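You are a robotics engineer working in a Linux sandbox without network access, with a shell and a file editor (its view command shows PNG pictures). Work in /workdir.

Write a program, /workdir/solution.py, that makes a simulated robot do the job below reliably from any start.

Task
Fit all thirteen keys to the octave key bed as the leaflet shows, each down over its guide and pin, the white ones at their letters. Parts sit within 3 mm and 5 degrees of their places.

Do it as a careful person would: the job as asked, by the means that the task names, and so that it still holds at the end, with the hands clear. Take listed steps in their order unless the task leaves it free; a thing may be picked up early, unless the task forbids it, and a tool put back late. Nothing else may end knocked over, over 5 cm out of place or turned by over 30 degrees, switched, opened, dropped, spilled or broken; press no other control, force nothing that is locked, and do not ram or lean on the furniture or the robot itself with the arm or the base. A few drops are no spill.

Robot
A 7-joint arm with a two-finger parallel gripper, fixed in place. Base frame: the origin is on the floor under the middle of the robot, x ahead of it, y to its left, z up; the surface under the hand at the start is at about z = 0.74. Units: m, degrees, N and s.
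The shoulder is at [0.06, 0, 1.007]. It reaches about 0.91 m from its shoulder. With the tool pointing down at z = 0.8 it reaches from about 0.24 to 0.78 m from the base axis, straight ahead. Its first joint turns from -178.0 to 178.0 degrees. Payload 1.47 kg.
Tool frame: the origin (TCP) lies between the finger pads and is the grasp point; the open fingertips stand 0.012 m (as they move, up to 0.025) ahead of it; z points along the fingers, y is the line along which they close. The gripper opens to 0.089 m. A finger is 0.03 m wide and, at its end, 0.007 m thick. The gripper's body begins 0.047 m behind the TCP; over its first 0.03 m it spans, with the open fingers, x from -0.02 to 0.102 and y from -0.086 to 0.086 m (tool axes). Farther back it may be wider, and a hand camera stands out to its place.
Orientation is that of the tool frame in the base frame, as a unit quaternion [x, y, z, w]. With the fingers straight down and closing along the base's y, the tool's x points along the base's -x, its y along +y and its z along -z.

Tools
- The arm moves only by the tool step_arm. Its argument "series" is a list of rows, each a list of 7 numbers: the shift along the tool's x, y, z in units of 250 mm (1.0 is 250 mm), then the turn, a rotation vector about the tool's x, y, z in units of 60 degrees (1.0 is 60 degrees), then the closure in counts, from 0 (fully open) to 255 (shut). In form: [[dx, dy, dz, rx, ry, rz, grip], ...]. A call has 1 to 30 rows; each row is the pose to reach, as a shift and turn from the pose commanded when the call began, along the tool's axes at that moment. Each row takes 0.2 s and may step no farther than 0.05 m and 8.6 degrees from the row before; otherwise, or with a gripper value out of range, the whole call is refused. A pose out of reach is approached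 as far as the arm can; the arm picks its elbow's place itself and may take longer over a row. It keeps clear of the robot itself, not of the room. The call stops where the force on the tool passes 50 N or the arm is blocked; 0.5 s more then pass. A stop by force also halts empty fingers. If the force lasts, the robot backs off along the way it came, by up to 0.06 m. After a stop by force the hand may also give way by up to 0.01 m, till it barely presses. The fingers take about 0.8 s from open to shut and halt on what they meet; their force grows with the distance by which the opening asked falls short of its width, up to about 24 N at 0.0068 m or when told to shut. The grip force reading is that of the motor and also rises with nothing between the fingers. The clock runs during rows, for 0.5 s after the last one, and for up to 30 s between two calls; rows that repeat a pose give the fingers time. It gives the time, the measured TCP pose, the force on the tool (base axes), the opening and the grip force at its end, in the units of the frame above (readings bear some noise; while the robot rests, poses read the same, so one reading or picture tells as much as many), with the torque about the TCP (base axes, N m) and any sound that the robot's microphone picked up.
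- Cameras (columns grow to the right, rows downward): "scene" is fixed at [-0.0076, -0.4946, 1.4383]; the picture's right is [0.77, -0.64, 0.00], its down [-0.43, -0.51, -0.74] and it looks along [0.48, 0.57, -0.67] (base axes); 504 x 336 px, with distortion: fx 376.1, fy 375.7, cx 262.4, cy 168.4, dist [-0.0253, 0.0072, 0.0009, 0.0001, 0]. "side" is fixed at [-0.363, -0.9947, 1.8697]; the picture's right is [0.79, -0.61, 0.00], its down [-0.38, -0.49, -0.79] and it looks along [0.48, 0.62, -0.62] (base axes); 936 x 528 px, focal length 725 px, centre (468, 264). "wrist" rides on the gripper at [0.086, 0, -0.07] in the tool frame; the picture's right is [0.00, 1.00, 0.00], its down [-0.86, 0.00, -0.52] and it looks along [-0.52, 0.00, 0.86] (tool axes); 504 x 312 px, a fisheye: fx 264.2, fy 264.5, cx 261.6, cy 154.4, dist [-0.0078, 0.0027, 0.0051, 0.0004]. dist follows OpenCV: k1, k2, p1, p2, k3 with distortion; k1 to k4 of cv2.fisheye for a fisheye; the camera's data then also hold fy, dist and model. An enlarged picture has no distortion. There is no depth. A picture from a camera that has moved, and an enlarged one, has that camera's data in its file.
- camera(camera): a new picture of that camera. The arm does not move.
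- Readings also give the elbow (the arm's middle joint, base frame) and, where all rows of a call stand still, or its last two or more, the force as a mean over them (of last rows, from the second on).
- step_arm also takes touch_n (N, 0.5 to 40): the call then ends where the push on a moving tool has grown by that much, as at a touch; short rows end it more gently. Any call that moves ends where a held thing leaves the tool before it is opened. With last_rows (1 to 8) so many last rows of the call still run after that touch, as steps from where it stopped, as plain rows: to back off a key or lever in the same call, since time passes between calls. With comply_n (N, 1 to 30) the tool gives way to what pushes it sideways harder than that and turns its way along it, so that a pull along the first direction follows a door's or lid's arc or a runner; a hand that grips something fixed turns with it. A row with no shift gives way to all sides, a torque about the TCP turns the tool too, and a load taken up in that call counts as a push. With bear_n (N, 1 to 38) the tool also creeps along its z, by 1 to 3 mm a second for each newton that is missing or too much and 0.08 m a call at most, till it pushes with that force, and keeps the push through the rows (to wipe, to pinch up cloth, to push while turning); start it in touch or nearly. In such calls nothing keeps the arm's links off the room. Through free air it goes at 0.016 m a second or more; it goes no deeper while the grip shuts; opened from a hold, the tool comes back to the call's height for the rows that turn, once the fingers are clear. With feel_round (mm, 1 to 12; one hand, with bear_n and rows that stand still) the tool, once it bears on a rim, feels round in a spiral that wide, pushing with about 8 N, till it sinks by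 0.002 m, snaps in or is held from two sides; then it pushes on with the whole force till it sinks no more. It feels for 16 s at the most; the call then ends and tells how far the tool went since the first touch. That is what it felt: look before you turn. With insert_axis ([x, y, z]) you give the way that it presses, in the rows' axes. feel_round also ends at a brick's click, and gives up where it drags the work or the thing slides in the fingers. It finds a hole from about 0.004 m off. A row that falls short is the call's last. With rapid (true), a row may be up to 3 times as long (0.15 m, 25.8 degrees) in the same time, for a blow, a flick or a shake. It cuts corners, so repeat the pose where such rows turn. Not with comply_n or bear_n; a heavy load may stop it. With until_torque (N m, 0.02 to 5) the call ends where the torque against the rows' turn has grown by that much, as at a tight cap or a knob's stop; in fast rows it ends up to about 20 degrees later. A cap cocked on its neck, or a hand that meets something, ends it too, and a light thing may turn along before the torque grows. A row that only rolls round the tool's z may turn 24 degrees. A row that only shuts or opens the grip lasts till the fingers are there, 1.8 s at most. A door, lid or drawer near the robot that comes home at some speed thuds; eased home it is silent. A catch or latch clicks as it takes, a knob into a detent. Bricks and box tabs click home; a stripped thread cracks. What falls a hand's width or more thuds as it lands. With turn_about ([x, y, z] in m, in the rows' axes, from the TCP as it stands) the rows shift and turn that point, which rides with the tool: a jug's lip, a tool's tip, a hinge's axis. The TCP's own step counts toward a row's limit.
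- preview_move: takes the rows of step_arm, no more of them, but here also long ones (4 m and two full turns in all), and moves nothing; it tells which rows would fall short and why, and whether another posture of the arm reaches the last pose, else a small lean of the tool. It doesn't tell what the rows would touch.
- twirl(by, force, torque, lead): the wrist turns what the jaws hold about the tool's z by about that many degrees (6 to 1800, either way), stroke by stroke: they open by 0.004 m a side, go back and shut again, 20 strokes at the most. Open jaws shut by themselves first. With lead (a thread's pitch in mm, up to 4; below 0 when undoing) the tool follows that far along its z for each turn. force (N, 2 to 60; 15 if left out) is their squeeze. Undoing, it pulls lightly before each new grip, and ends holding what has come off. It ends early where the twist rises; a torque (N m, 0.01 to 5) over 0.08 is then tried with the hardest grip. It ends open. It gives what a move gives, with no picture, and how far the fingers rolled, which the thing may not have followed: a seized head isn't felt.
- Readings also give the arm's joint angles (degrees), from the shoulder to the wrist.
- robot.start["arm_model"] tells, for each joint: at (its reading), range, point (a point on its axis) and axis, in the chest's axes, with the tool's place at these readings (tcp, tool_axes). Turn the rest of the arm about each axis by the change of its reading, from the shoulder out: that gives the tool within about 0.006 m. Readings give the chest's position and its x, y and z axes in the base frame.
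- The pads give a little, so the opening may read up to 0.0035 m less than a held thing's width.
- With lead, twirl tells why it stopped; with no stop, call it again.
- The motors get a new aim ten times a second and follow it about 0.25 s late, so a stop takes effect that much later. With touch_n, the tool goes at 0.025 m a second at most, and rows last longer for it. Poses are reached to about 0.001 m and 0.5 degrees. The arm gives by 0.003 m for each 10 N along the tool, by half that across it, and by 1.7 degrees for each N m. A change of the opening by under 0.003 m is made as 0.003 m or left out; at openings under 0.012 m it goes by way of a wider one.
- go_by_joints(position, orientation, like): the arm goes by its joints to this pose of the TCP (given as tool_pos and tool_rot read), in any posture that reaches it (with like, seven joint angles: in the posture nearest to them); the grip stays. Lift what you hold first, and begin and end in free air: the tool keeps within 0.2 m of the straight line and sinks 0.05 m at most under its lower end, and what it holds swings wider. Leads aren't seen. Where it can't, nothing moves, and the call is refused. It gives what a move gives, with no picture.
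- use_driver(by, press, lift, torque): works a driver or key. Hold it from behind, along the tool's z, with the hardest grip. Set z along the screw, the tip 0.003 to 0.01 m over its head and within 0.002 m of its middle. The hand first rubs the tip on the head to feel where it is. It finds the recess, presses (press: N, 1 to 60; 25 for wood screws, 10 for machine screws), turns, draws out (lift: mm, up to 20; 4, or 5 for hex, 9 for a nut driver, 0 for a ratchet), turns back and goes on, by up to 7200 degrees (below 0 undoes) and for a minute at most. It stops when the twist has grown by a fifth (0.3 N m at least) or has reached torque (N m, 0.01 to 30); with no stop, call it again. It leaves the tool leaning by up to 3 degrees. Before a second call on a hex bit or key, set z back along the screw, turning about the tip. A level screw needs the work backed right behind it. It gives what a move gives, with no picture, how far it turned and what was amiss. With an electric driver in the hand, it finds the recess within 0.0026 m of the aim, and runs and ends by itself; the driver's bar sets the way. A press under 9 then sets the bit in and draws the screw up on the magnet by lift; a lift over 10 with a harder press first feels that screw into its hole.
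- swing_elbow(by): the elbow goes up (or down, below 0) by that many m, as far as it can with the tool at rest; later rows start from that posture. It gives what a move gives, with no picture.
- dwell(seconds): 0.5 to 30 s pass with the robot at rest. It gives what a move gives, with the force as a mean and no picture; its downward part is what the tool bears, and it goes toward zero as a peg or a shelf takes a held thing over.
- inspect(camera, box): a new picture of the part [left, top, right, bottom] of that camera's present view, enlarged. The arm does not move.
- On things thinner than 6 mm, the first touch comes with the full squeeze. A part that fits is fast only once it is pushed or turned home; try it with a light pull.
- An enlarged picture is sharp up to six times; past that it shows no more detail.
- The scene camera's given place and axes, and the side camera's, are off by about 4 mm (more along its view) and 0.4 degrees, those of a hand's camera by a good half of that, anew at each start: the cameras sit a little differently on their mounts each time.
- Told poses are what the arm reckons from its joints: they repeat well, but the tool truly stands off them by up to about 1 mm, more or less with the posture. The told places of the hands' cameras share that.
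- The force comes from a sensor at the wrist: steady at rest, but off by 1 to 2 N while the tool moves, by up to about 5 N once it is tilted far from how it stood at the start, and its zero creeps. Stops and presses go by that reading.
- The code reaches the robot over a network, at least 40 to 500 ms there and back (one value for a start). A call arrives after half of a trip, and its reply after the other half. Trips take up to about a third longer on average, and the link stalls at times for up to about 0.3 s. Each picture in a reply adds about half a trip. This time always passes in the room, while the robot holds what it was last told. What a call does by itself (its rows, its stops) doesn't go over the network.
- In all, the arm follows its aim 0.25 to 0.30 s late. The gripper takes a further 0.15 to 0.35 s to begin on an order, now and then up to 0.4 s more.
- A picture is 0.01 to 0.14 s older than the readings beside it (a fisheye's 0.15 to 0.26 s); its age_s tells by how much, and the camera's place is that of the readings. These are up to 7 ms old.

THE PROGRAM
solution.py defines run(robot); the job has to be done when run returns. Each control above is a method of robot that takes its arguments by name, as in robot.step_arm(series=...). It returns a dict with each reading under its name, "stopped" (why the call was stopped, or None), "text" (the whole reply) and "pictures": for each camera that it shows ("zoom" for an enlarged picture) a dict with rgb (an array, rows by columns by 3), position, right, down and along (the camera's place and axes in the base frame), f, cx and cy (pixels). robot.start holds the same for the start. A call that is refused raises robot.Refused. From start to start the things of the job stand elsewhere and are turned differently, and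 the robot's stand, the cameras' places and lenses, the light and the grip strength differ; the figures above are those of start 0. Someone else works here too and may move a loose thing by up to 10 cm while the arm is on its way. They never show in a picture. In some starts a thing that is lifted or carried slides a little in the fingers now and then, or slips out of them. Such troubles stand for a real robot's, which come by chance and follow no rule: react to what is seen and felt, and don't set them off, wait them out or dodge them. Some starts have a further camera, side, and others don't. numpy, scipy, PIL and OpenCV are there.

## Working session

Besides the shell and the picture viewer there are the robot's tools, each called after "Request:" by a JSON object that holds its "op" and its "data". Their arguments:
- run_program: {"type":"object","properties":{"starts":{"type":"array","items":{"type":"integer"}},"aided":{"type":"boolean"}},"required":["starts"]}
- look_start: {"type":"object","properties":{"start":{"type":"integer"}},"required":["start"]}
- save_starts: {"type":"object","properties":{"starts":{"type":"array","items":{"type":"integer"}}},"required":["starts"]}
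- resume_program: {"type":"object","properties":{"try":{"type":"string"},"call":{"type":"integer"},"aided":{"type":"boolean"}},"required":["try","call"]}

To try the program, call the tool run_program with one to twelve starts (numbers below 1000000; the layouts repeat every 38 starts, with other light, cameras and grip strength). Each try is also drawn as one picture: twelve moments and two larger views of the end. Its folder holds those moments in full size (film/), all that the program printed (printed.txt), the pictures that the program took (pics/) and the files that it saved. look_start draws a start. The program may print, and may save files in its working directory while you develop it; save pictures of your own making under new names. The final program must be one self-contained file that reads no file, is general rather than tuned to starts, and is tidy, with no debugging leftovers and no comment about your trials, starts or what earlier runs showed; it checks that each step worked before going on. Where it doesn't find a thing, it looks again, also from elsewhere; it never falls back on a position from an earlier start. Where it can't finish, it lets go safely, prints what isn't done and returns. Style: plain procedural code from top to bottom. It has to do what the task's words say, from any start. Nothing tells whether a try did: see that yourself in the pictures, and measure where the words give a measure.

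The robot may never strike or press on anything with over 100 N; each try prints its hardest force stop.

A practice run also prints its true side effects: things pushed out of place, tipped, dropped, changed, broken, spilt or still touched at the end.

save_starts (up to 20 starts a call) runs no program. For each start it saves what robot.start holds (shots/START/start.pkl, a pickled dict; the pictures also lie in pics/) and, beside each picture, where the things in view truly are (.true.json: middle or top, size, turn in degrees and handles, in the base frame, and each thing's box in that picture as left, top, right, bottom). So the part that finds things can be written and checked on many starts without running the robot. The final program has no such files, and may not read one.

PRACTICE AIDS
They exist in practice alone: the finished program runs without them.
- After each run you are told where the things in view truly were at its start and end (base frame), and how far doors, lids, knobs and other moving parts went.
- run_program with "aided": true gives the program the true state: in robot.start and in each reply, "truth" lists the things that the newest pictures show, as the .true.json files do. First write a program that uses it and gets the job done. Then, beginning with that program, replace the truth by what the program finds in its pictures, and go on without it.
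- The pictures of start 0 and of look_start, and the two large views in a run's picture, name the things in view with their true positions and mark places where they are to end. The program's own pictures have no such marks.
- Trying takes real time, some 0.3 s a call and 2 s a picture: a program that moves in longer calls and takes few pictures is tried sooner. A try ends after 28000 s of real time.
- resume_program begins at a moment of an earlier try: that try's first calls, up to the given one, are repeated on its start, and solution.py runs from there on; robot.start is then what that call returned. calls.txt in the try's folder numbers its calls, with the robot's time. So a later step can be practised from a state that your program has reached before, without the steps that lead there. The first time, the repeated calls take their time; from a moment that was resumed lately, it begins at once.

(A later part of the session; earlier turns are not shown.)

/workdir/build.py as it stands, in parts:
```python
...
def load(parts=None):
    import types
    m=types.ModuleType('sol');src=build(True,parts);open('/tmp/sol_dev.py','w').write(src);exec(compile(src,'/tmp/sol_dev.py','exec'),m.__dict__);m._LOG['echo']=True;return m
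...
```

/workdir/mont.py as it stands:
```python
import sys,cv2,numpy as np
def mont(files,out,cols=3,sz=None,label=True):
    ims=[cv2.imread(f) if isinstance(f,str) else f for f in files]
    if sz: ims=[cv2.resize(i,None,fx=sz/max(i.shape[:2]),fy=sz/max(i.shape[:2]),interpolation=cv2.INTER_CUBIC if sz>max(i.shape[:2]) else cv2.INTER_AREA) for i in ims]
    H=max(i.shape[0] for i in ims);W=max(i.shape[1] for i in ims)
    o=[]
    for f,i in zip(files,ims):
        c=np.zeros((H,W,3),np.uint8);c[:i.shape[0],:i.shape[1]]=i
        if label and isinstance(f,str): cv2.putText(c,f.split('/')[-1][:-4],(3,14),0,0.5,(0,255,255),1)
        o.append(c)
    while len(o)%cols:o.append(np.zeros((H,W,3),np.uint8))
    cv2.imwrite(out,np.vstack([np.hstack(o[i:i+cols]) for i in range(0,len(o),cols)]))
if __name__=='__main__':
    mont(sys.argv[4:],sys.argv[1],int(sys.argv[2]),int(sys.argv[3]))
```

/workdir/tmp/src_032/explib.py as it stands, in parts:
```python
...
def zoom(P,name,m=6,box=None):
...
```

```bash
cd /workdir && cat > /tmp/seq.py <<'E'
import re,glob,json
import numpy as np
m={'step_arm':'s','inspect':'I','go_by_joints':'','swing_elbow':'','camera':'C'}
for s in range(73,85):
    d=f'runs/039_start{s}'
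    L=[l.split() for l in open(d+'/calls.txt')]
    q=''.join(m.get(l[3],'?') for l in L)
    q=re.sub(r's+',lambda x:str(len(x.group())),q).replace('I','|')
    print(s,len(glob.glob(d+'/pics/*zoom.png')),q)
E
python3 - < /tmp/seq.py; python3 mont.py tmp/end039.png 4 380 $(for s in 73 74 75 76 77 78 79 80 81 82 83 84; do ls runs/039_start$s/pics/*_zoom.png | tail -1; done)
```

```text
73 85 3|2C1C1|2|1|1|1|1|1|2|2|2|1|1|2|2|8|1|10|2|1|7|1|10|2|2|8|1|12|2|1|7|1|11|2|2|8|1|11|2|1|7|1|10|2|1|7|1|10|2|1|7|1|14|2|2|8|1|10|2|1|7|1|10|2|1|7|1|10|2|1|8|1|7|1|11|2|1|6|5|7|1|18|2|1|2|
74 86 2|1C1C1|1|1|1|1|1|1|1|1|2|1|1|1|1|1|2|1|7|1|13|2|1|7|1|20|2|1|7|1|13|2|1|7|1|11|2|1|7|1|11|2|1|7|1|12|2|1|7|1|10|2|1|7|1|10|2|1|8|1|7|1|10|2|1|7|1|10|2|1|7|1|10|2|1|7|1|10|2|1|7|1|10|2|1|1|
75 79 3|2C1C1|2|1|1|1|1|1|2|2|2|1|1|7|1|10|2|2|8|1|11|2|1|7|1|14|2|1|7|1|10|2|1|7|1|12|2|1|7|1|10|2|1|7|1|10|2|1|7|1|10|2|2|8|1|11|2|1|7|1|10|2|2|8|1|12|2|1|7|1|16|2|1|7|1|10|2|1|2|
76 85 3|1C2C1|2|1|1|1|1|1|2|1|2|1|1|7|1|10|2|2|7|1|10|2|1|7|1|11|2|1|7|1|11|2|1|7|1|10|2|1|7|1|10|2|1|7|1|14|2|1|7|1|10|2|2|9|2|8|1|10|2|1|7|1|11|2|1|7|1|10|2|1|6|5|7|1|10|2|1|6|5|7|1|11|2|1|2|
77 81 3|1C1C1|1|1|1|1|1|1|1|1|2|1|1|7|1|11|2|1|7|1|10|2|1|7|1|11|2|1|7|1|11|2|2|8|1|13|2|1|7|1|11|2|1|7|1|10|2|1|7|1|10|2|1|7|1|11|2|2|8|1|12|2|2|8|1|10|2|1|7|1|11|2|1|6|5|7|1|10|2|1|2|
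78 87 2|1C1C1|1|1|1|1|1|1|1|1|2|1|2|1|1|1|2|2|8|1|10|2|2|8|2|5|8|1|11|2|2|8|1|10|2|2|8|1|13|2|2|8|1|11|2|1|8|1|11|2|1|7|1|10|2|2|8|1|10|2|2|8|1|10|2|2|8|1|10|2|2|8|1|10|2|1|7|1|10|2|1|7|1|10|2|2|1|
79 81 2|1C1C1|1|1|1|1|1|1|1|1|2|1|1|7|1|10|2|1|7|1|17|2|1|7|1|11|2|1|7|1|11|2|1|7|1|11|2|1|7|1|10|2|1|7|1|10|2|1|7|1|14|2|2|7|1|18|2|1|7|1|10|2|1|7|1|10|2|2|7|5|7|1|10|2|1|7|1|14|2|1|2|
80 80 2|1C1C1|1|1|1|1|1|1|1|1|2|1|1|1|7|1|11|2|1|7|1|11|2|1|7|1|10|2|1|7|1|11|2|1|7|1|11|2|1|7|1|10|2|1|7|1|10|2|1|7|1|10|2|1|7|1|10|2|1|7|1|11|2|1|7|1|10|2|1|7|1|12|2|1|7|1|12|2|1|1|
81 82 2|2C1C1|2|1|1|1|1|1|1|1|2|1|1|3|7|1|16|2|2|8|1|11|2|1|7|1|11|2|1|7|1|13|2|1|7|1|11|2|1|9|2|7|1|10|2|1|7|1|10|2|1|7|1|10|2|2|7|1|10|2|1|7|1|10|2|1|7|1|10|2|1|8|1|10|2|1|7|1|14|2|1|2|
82 81 3|1C2C1|2|1|1|1|1|1|2|2|2|1|3|7|1|10|2|1|7|1|10|2|1|7|1|10|2|1|7|1|10|2|1|7|1|11|2|1|7|1|10|2|1|7|1|10|2|1|7|1|10|2|1|7|1|11|2|1|7|1|12|2|2|8|1|10|2|1|7|1|11|2|1|6|1|7|1|10|2|1|2|
83 81 2|1C1C1|1|1|1|1|1|1|1|1|2|1|1|7|1|11|2|1|7|1|10|2|1|7|1|11|2|1|7|1|12|2|1|7|1|10|2|1|7|1|13|2|1|8|1|7|1|10|2|2|8|1|10|2|1|7|1|10|2|1|7|1|10|2|1|7|1|10|2|1|7|1|12|2|1|7|1|10|2|1|2|
84 79 2|1C1C1|1|1|1|1|1|1|1|1|1|1|2|8|1|10|2|2|8|1|11|2|2|8|1|10|2|1|7|1|10|2|1|7|1|11|2|1|7|1|10|2|2|8|1|11|2|2|8|1|10|2|3|9|1|10|2|2|8|1|10|2|2|8|1|10|2|1|7|1|10|2|2|8|1|10|2|2|1|
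```

View /workdir/tmp/end039.png

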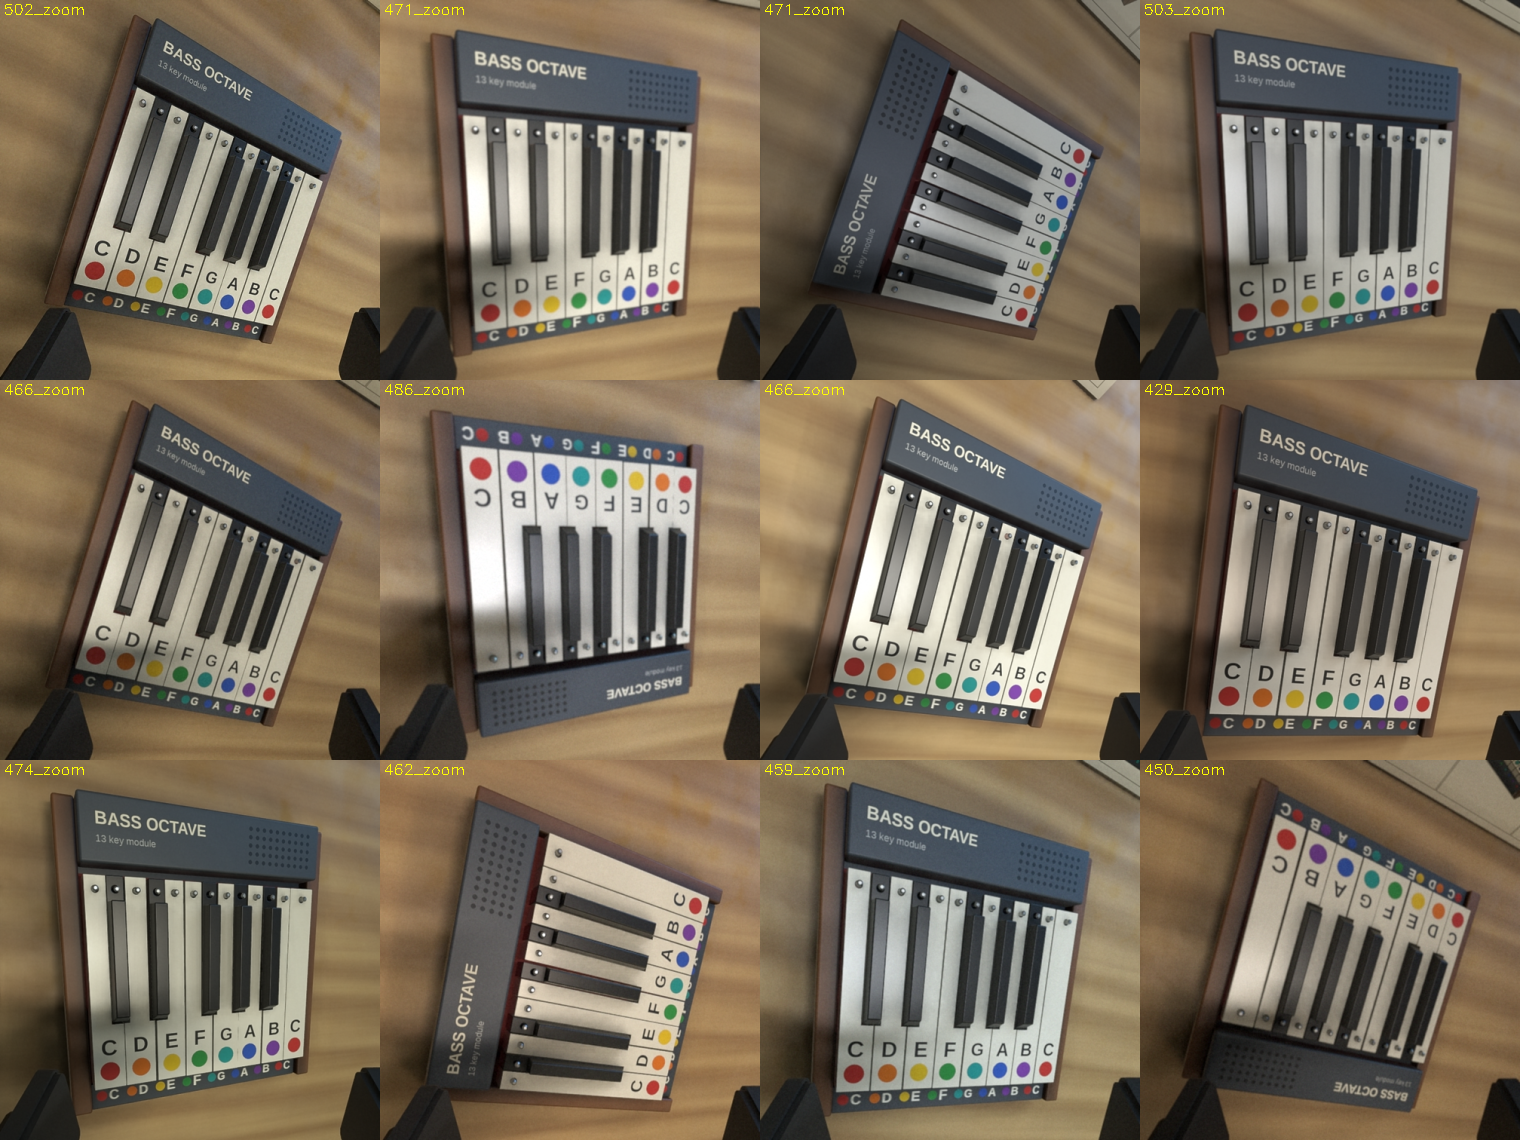

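```bash
cd /workdir && cat > /tmp/odd.py <<'E'
import re,glob,sys,cv2
sys.path.insert(0,'.')
from mont import mont
m={'step_arm':'s','inspect':'I','go_by_joints':'','swing_elbow':'','camera':''}
rows=[]
for s in range(73,85):
    d=f'runs/039_start{s}'
    L=[l.split() for l in open(d+'/calls.txt')]
    q=''.join(m.get(l[3],'?') for l in L)
    n=[len(x) for x in q.split('I')[:-1]]
    z=sorted(glob.glob(d+'/pics/*zoom.png'))
    t=[l[1] for l in L if l[3]=='inspect']
    seats=[i for i in range(2,len(n)) if n[i]>=10 and n[i-1]==1]
    print(s,len(seats),[ (seats[k]-seats[k-1]) for k in range(1,len(seats))], 'first',seats[0])
    for k in range(1,len(seats)):
        if seats[k]-seats[k-1]!=5:
            idx=list(range(seats[k-1]+2,seats[k]-1))
            print('   key',k,[(z[i].split('/')[-1][:3],n[i],t[i]) for i in idx])
            ims=[]
            for i in idx[:5]:
                im=cv2.imread(z[i]); f=300/max(im.shape[:2]); im=cv2.resize(im,None,fx=f,fy=f,interpolation=cv2.INTER_AREA)
                cv2.putText(im,f'{s} k{k} {z[i].split("/")[-1][:3]}',(3,14),0,0.5,(0,255,255),1); ims.append(im)
            while len(ims)<5: ims.append(ims[0]*0)
            rows.append(ims)
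print(len(rows))
for p in range(0,len(rows),5):
    mont(sum(rows[p:p+5],[]),f'tmp/odd{p//5}.png',5)
E
python3 - < /tmp/odd.py
```

```text
73 13 [5, 5, 5, 5, 5, 5, 5, 5, 5, 5, 7, 7] first 17
   key 11 [('406', 1, '542.0'), ('417', 8, '557.5'), ('419', 1, '561.6'), ('427', 7, '573.4')]
   key 12 [('447', 1, '599.1'), ('455', 6, '612.9'), ('461', 5, '622.7'), ('469', 7, '635.0')]
74 13 [5, 5, 5, 5, 5, 5, 5, 7, 5, 5, 5, 5] first 20
   key 8 [('318', 1, '434.4'), ('328', 8, '449.5'), ('330', 1, '453.4'), ('338', 7, '466.4')]
75 13 [5, 5, 5, 5, 5, 5, 5, 5, 5, 5, 5, 5] first 15
76 13 [5, 5, 5, 5, 5, 5, 5, 7, 5, 5, 7, 7] first 15
   key 8 [('310', 2, '469.8'), ('322', 9, '495.1'), ('328', 2, '510.3'), ('338', 8, '530.8')]
   key 11 [('414', 1, '650.8'), ('422', 6, '665.2'), ('429', 5, '678.3'), ('437', 7, '692.0')]
   key 12 [('456', 1, '722.6'), ('463', 6, '735.6'), ('470', 5, '747.0'), ('478', 7, '761.0')]
77 13 [5, 5, 5, 5, 5, 5, 5, 5, 5, 5, 5, 7] first 15
   key 12 [('420', 1, '550.5'), ('427', 6, '563.7'), ('434', 5, '573.0'), ('442', 7, '584.8')]
78 13 [8, 5, 5, 5, 5, 5, 5, 5, 5, 5, 5, 5] first 20
   key 1 [('097', 2, '147.4'), ('109', 8, '164.6'), ('113', 2, '174.3'), ('120', 5, '185.4'), ('130', 8, '204.0')]
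79 13 [5, 5, 5, 5, 5, 5, 5, 5, 5, 5, 7, 5] first 15
   key 11 [('389', 2, '502.3'), ('398', 7, '518.8'), ('404', 5, '528.3'), ('412', 7, '540.1')]
80 13 [5, 5, 5, 5, 5, 5, 5, 5, 5, 5, 5, 5] first 16
81 13 [5, 5, 5, 5, 7, 5, 5, 5, 5, 5, 5, 5] first 16
   key 5 [('227', 1, '315.2'), ('239', 9, '334.7'), ('244', 2, '342.7'), ('253', 7, '357.9')]
82 13 [5, 5, 5, 5, 5, 5, 5, 5, 5, 5, 5, 7] first 15
   key 12 [('421', 1, '646.9'), ('428', 6, '658.2'), ('430', 1, '662.2'), ('439', 7, '676.9')]
83 13 [5, 5, 5, 5, 5, 7, 5, 5, 5, 5, 5, 5] first 15
   key 6 [('244', 1, '399.4'), ('253', 8, '416.1'), ('256', 1, '420.1'), ('264', 7, '434.5')]
84 13 [5, 5, 5, 5, 5, 5, 5, 5, 5, 5, 5, 5] first 15
12
```

View /workdir/tmp/odd0.png

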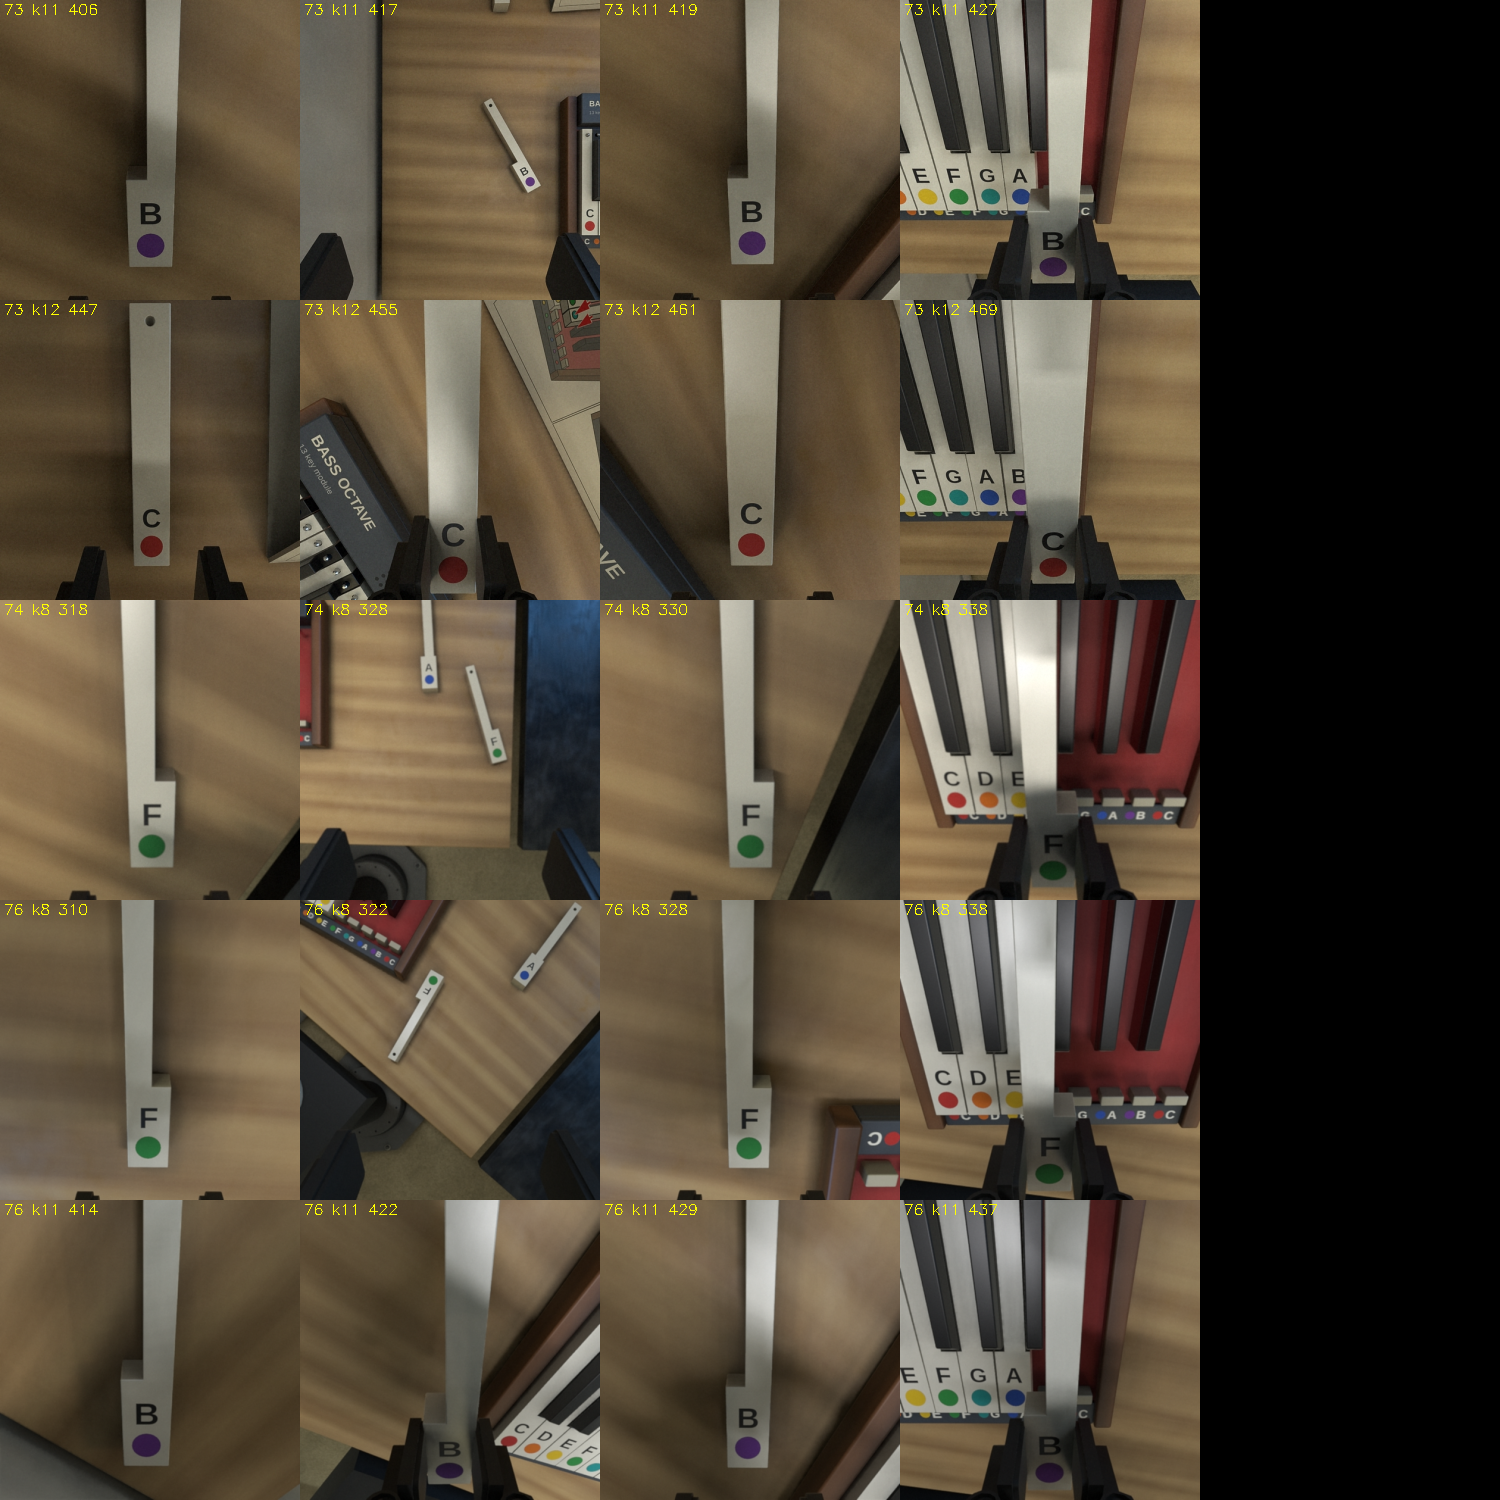

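View /workdir/tmp/odd1.png

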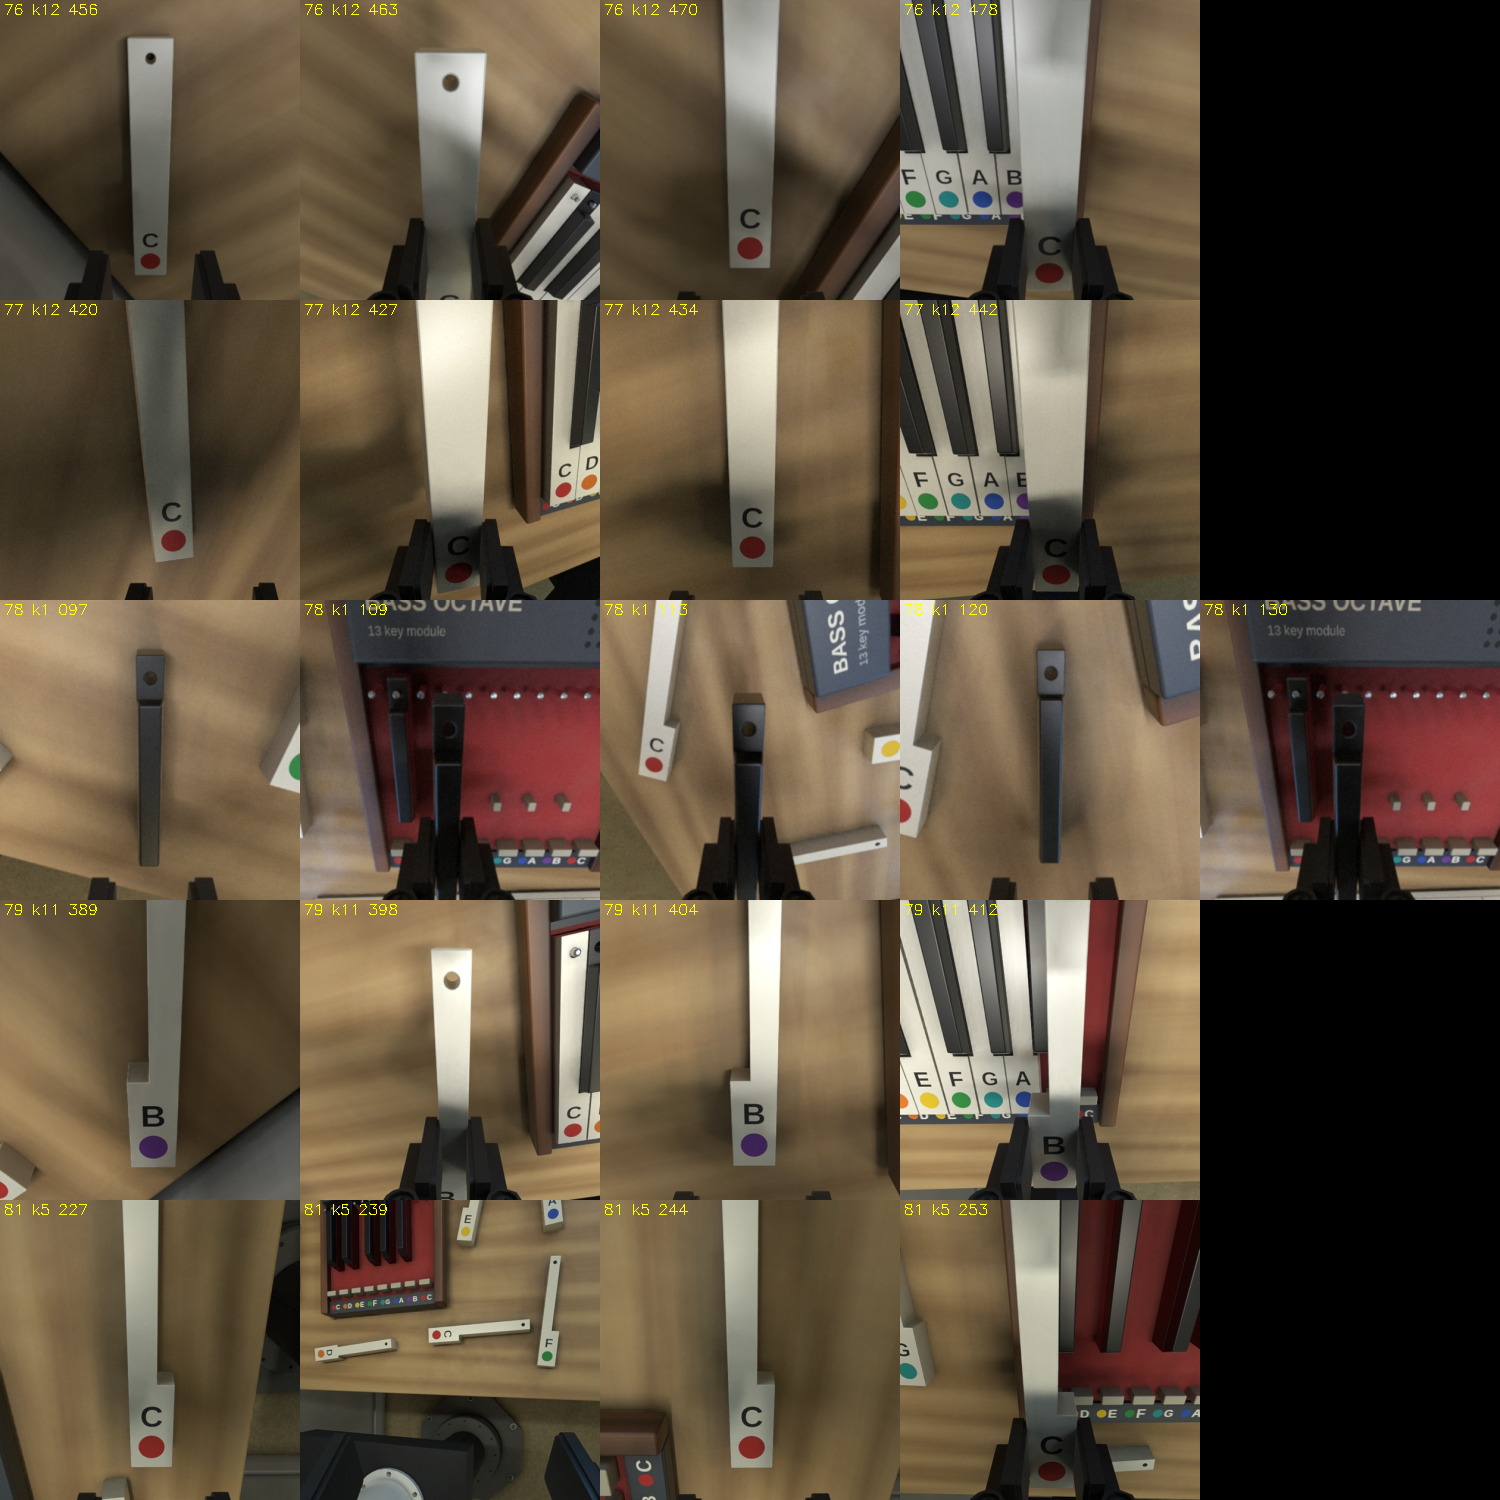

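View /workdir/tmp/odd2.png

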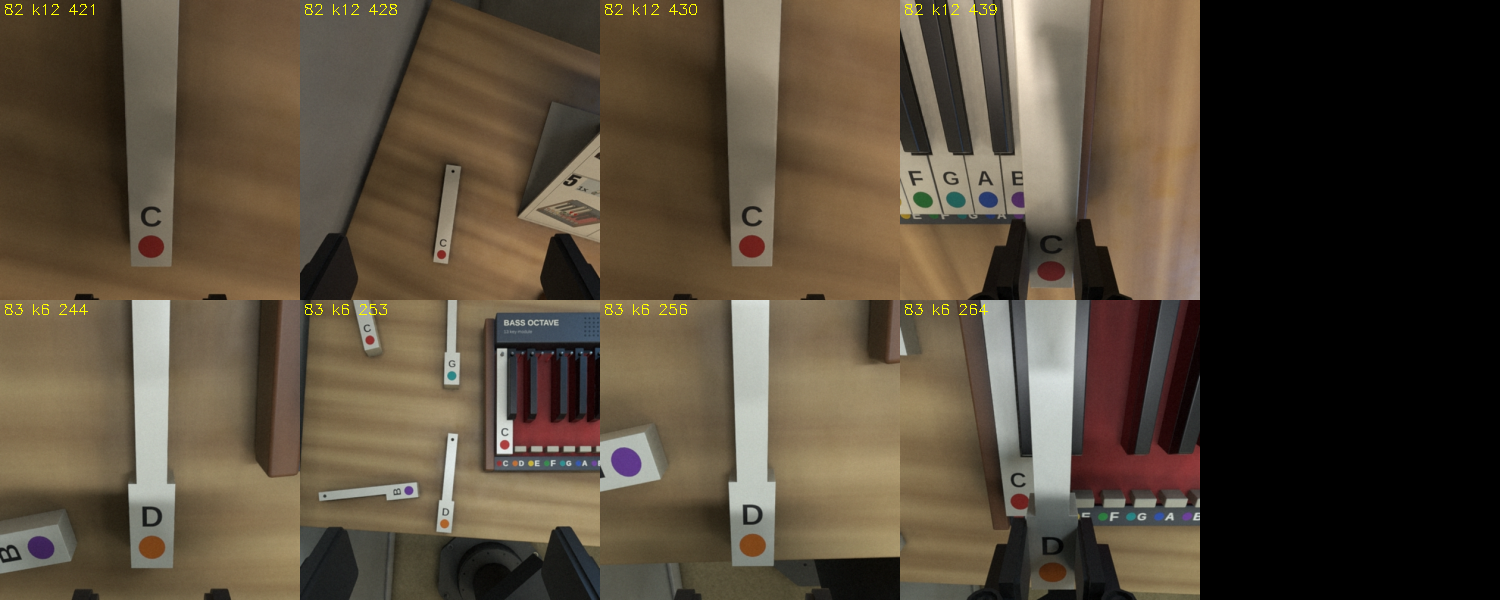

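```bash
cd /workdir && sed -n 905,1058p solution.py
```

```text
    if "tool_pos" in reply:
        world["reading"] = reply
    return reply


def tool_now():
    pose = shift(*np.array(world["reading"]["tool_pos"]) * 1000)
    pose[:3, :3] = Rotation.from_quat(world["reading"]["tool_rot"]).as_matrix()
    return pose


def between(start, end, share):
    return start @ twist(untwist(inv(start) @ end) * share)


def follow(path, rest=1, **options):
    """Send the tool through these poses, less than half a turn in a call; returns whether it went all the way."""
    path = list(path) + [path[-1]] * rest
    while path:
        start = world["aim"]
        rows = [untwist(inv(start) @ pose) / (250, 250, 250, 60, 60, 60) for pose in path[:30]]
        rows = rows[:1] + list(itertools.takewhile(lambda row: 60 * norm(row[3:]) < 165, rows[1:]))
        part, path = path[:len(rows)], path[len(rows):]
        reply = call("step_arm", series=[[*map(float, row), world["closure"]] for row in rows], **options)
        miss = untwist(inv(part[-1]) @ tool_now())
        arrived = not reply["stopped"] and norm(miss[:3]) < 6 and norm(miss[3:]) < 3
        world["aim"] = part[-1] if arrived else tool_now()
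        if "as much as was asked" in (reply["stopped"] or ""):
            way = (part[-1] - start)[:3, 3]
            world["aim"] = between(start, part[-1], (tool_now() - start)[:3, 3] @ way / (way @ way + 1e-9))
        if world["held"] and (opening_now() < 6 or "left the" in (reply["stopped"] or "")):
            back = (start - tool_now())[:3, 3]
            place = shift(*back * min(0.5, 40 / (norm(back) + 1))) @ tool_now() @ world["held"]["pose"]
            world["lost"], world["held"] = {"model": world["held"]["model"], "pose": place, "fell": True}, None
            raise Trouble("the key slipped out of the fingers")
        if not arrived:
            return False
    return True


def straight(goal, step=45.0, rest=1, **options):
    way = untwist(inv(world["aim"]) @ goal)
    count = int(max(norm(way[:3]) / step, norm(way[3:]) / 8)) + 1
    return follow([between(world["aim"], goal, (i + 1) / count) for i in range(count)], rest, **options)


def set_opening(opening):
    world["closure"] = int(np.clip(round((FULL_OPENING - opening) / 0.348), 0, 255))


def move_fingers(opening):
    set_opening(opening)
    follow([world["aim"]], 2)


def to_polar(pose):
    """Radius and azimuth about the shoulder, height, two angles of lean, and the spin about the tool's axis."""
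    offset = pose[:3, 3] - SHOULDER
    local = turn("z", -heading(offset)) @ pose @ turn("x", 180)
    lean = np.array([-local[1, 2], local[0, 2]])
    lean *= np.degrees(np.arctan2(norm(lean), local[2, 2])) / (norm(lean) + 1e-12)
    spin = heading((twist(np.r_[0, 0, 0, -lean, 0]) @ local)[:, 0])
    return np.r_[norm(offset[:2]), heading(offset), pose[2, 3], lean, spin]


def from_polar(polar):
    radius, azimuth, height, lean_x, lean_y, spin = polar
    return (shift(*SHOULDER[:2]) @ turn("z", azimuth) @ shift(radius, 0, height)
            @ twist((0, 0, 0, lean_x, lean_y, 0)) @ turn("z", spin) @ turn("x", 180))


def wrist_of(pose):
    """The wrist's centre, from the shoulder."""
    back = pose[:3, 3] - WRIST_BACK * pose[:3, 2] - SHOULDER
    across = back - (back @ pose[:3, 2]) * pose[:3, 2]
    return back - WRIST_SIDE * across / (norm(across) + 1e-9)


def elbow_of(wrist):
    span = norm(wrist)
    along = min((span ** 2 + UPPER_ARM ** 2 - (ARM_SPAN - UPPER_ARM) ** 2) / (2 * span), UPPER_ARM)
    up = (0, 0, span ** 2) - wrist * wrist[2]
    return wrist * along / span + up / norm(up) * np.sqrt(max(UPPER_ARM ** 2 - along ** 2, 0))


def in_reach(pose, spare=12.0):
    """Whether the arm gets there, with the hand well bent against the forearm so that the wrist need not flip."""
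    wrist = wrist_of(pose)
    if not (115 < norm(wrist) < ARM_SPAN - spare and norm(wrist[:2]) > 90 and norm((pose[:3, 3] - SHOULDER)[:2]) > 150):
        return False
    outward = wrist[:2] / norm(wrist[:2])
    forearm, hand = (heading((way[:2] @ outward, way[2])) for way in (wrist - elbow_of(wrist), pose[:3, 2]))
    return forearm - hand > 20 + 0.65 * spare


def forearm_points(pose):
    wrist = wrist_of(pose)
    return SHOULDER + np.linspace(wrist, elbow_of(wrist), 8)


def tall_things():
    leaflet = [] if world["leaflet"] is None else [placed_at(world["leaflet"], LEAFLET["solids"])]
    return joined(leaflet + ([] if world["wall"] is None else [world["wall"]]))


def room_for(pose, points, solids):
    """The least gap between the hand's points and the solids or the table; wall and leaflet count 12 mm nearer."""
    points, tall = apply(pose, points), tall_things()
    low = points[points[:, 2] < world["table"] + 175]
    return min(gap(low, solids).min(initial=99), points[:, 2].min() - world["table"] - world["headroom"],
               gap(points, tall).min() - 12, gap(forearm_points(pose), tall).min() - 55)


def carried_points():
    points = hand_points(FULL_OPENING - 0.348 * world["closure"] if not world["held"] else opening_now())
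    if world["held"]:
        points = np.vstack([points, apply(world["held"]["pose"], world["held"]["model"]["skin"])])
    return points


def polar_path(corners):
    path = []
    for start, end in zip(corners, corners[1:]):
        change = end - start
        length = norm((change[0], np.radians(change[1]) * max(start[0], end[0]), change[2]))
        angle = max(abs(change[1] + change[5]), abs(change[1]) / 2) + norm(change[3:5])
        count = int(max(length / 42, angle / 7.5)) + 1
        if length + angle > 0.01:
            path += [from_polar(start + change * (i + 1) / count) for i in range(count)]
    return path


def tool_at(joints):
    arm = world["arm"]
    pose = np.eye(4)
    for angle, point, axis in zip(np.subtract(joints, arm["at"]), 1000 * np.array(arm["point"]), np.array(arm["axis"])):
        pose = pose @ shift(*point) @ twist(np.r_[0, 0, 0, angle * axis]) @ shift(*-point)
    tool = shift(*1000 * np.array(arm["tcp"]))
    tool[:3, :3] = np.transpose(arm["tool_axes"])
    return shift(z=SHOULDER[2]) @ pose @ tool


def upright_posture(joints):
    """Joint angles for the same pose of the tool, with the elbow as nearly over the arm as the wrist allows."""
    here, limits = tool_at(joints), 0.95 * np.transpose(world["arm"]["range"])

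    def misses(trial):
        return np.r_[untwist(inv(here) @ tool_at(trial)) * (1, 1, 1, 4, 4, 4), 0.01 * trial[2]]

    guess = (heading(wrist_of(here)), 0, 0, joints[3], 0, 60, joints[6])
    fit = least_squares(misses, np.clip(guess, *limits), bounds=limits, max_nfev=30)
    return fit.x if fit.cost < 1 else joints
```

```bash
cd /workdir && python3 mont.py tmp/s78.png 2 700 runs/039_start78/pics/109_zoom.png runs/039_start78/pics/130_zoom.png; for s in 73:406 74:318 76:310 81:227 82:421 83:244; do d=runs/039_start${s%%:*}; python3 - <<E
import json
j=json.load(open("$d/pics/${s##*:}_zoom.json")); print("$s", list(j.keys()) if "$s".startswith("73") else "", j.get("position"))
E
done
```

```text
73:406 ['position', 'right', 'down', 'along', 'f', 'cx', 'cy', 'age_s'] [0.523, 0.4463, 0.9304]
74:318  [0.5903, 0.1566, 0.9302]
76:310  [0.2624, -0.191, 0.9324]
81:227  [0.3082, -0.1375, 0.9307]
82:421  [0.7667, 0.3317, 0.9315]
83:244  [0.1904, 0.472, 0.9316]
```

View /workdir/tmp/s78.png

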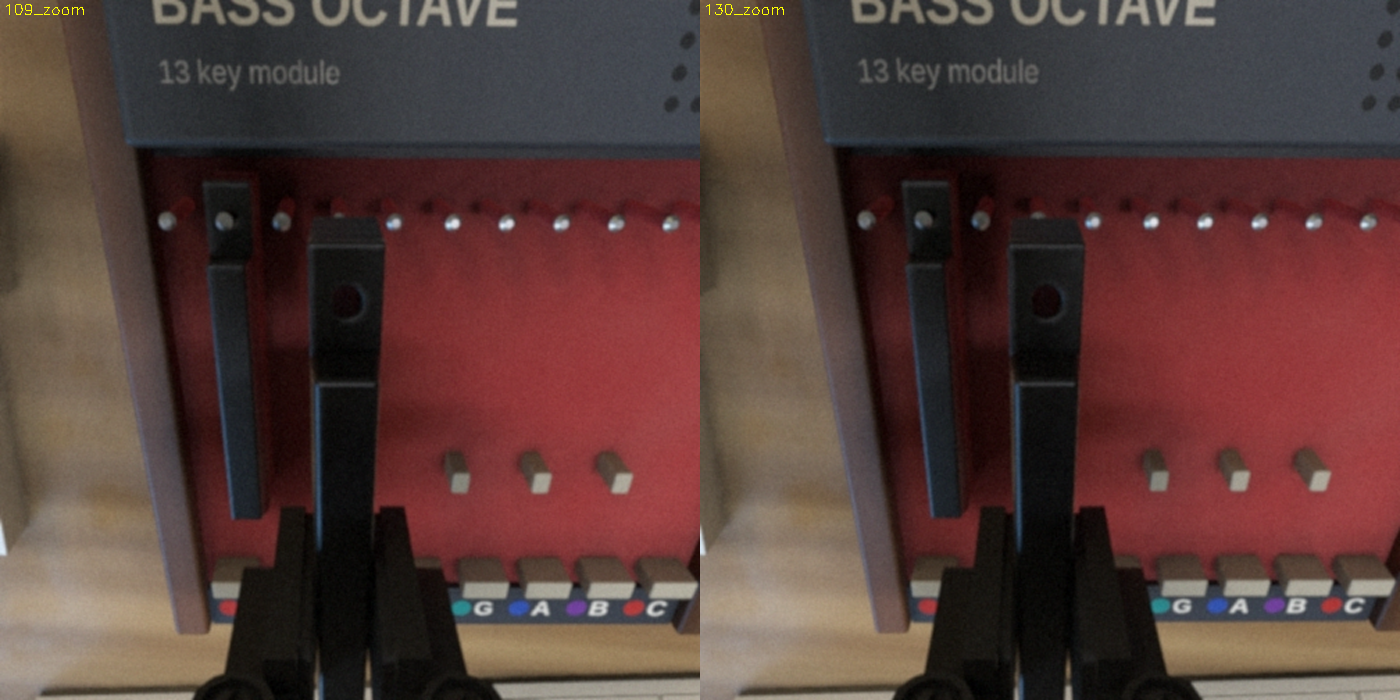

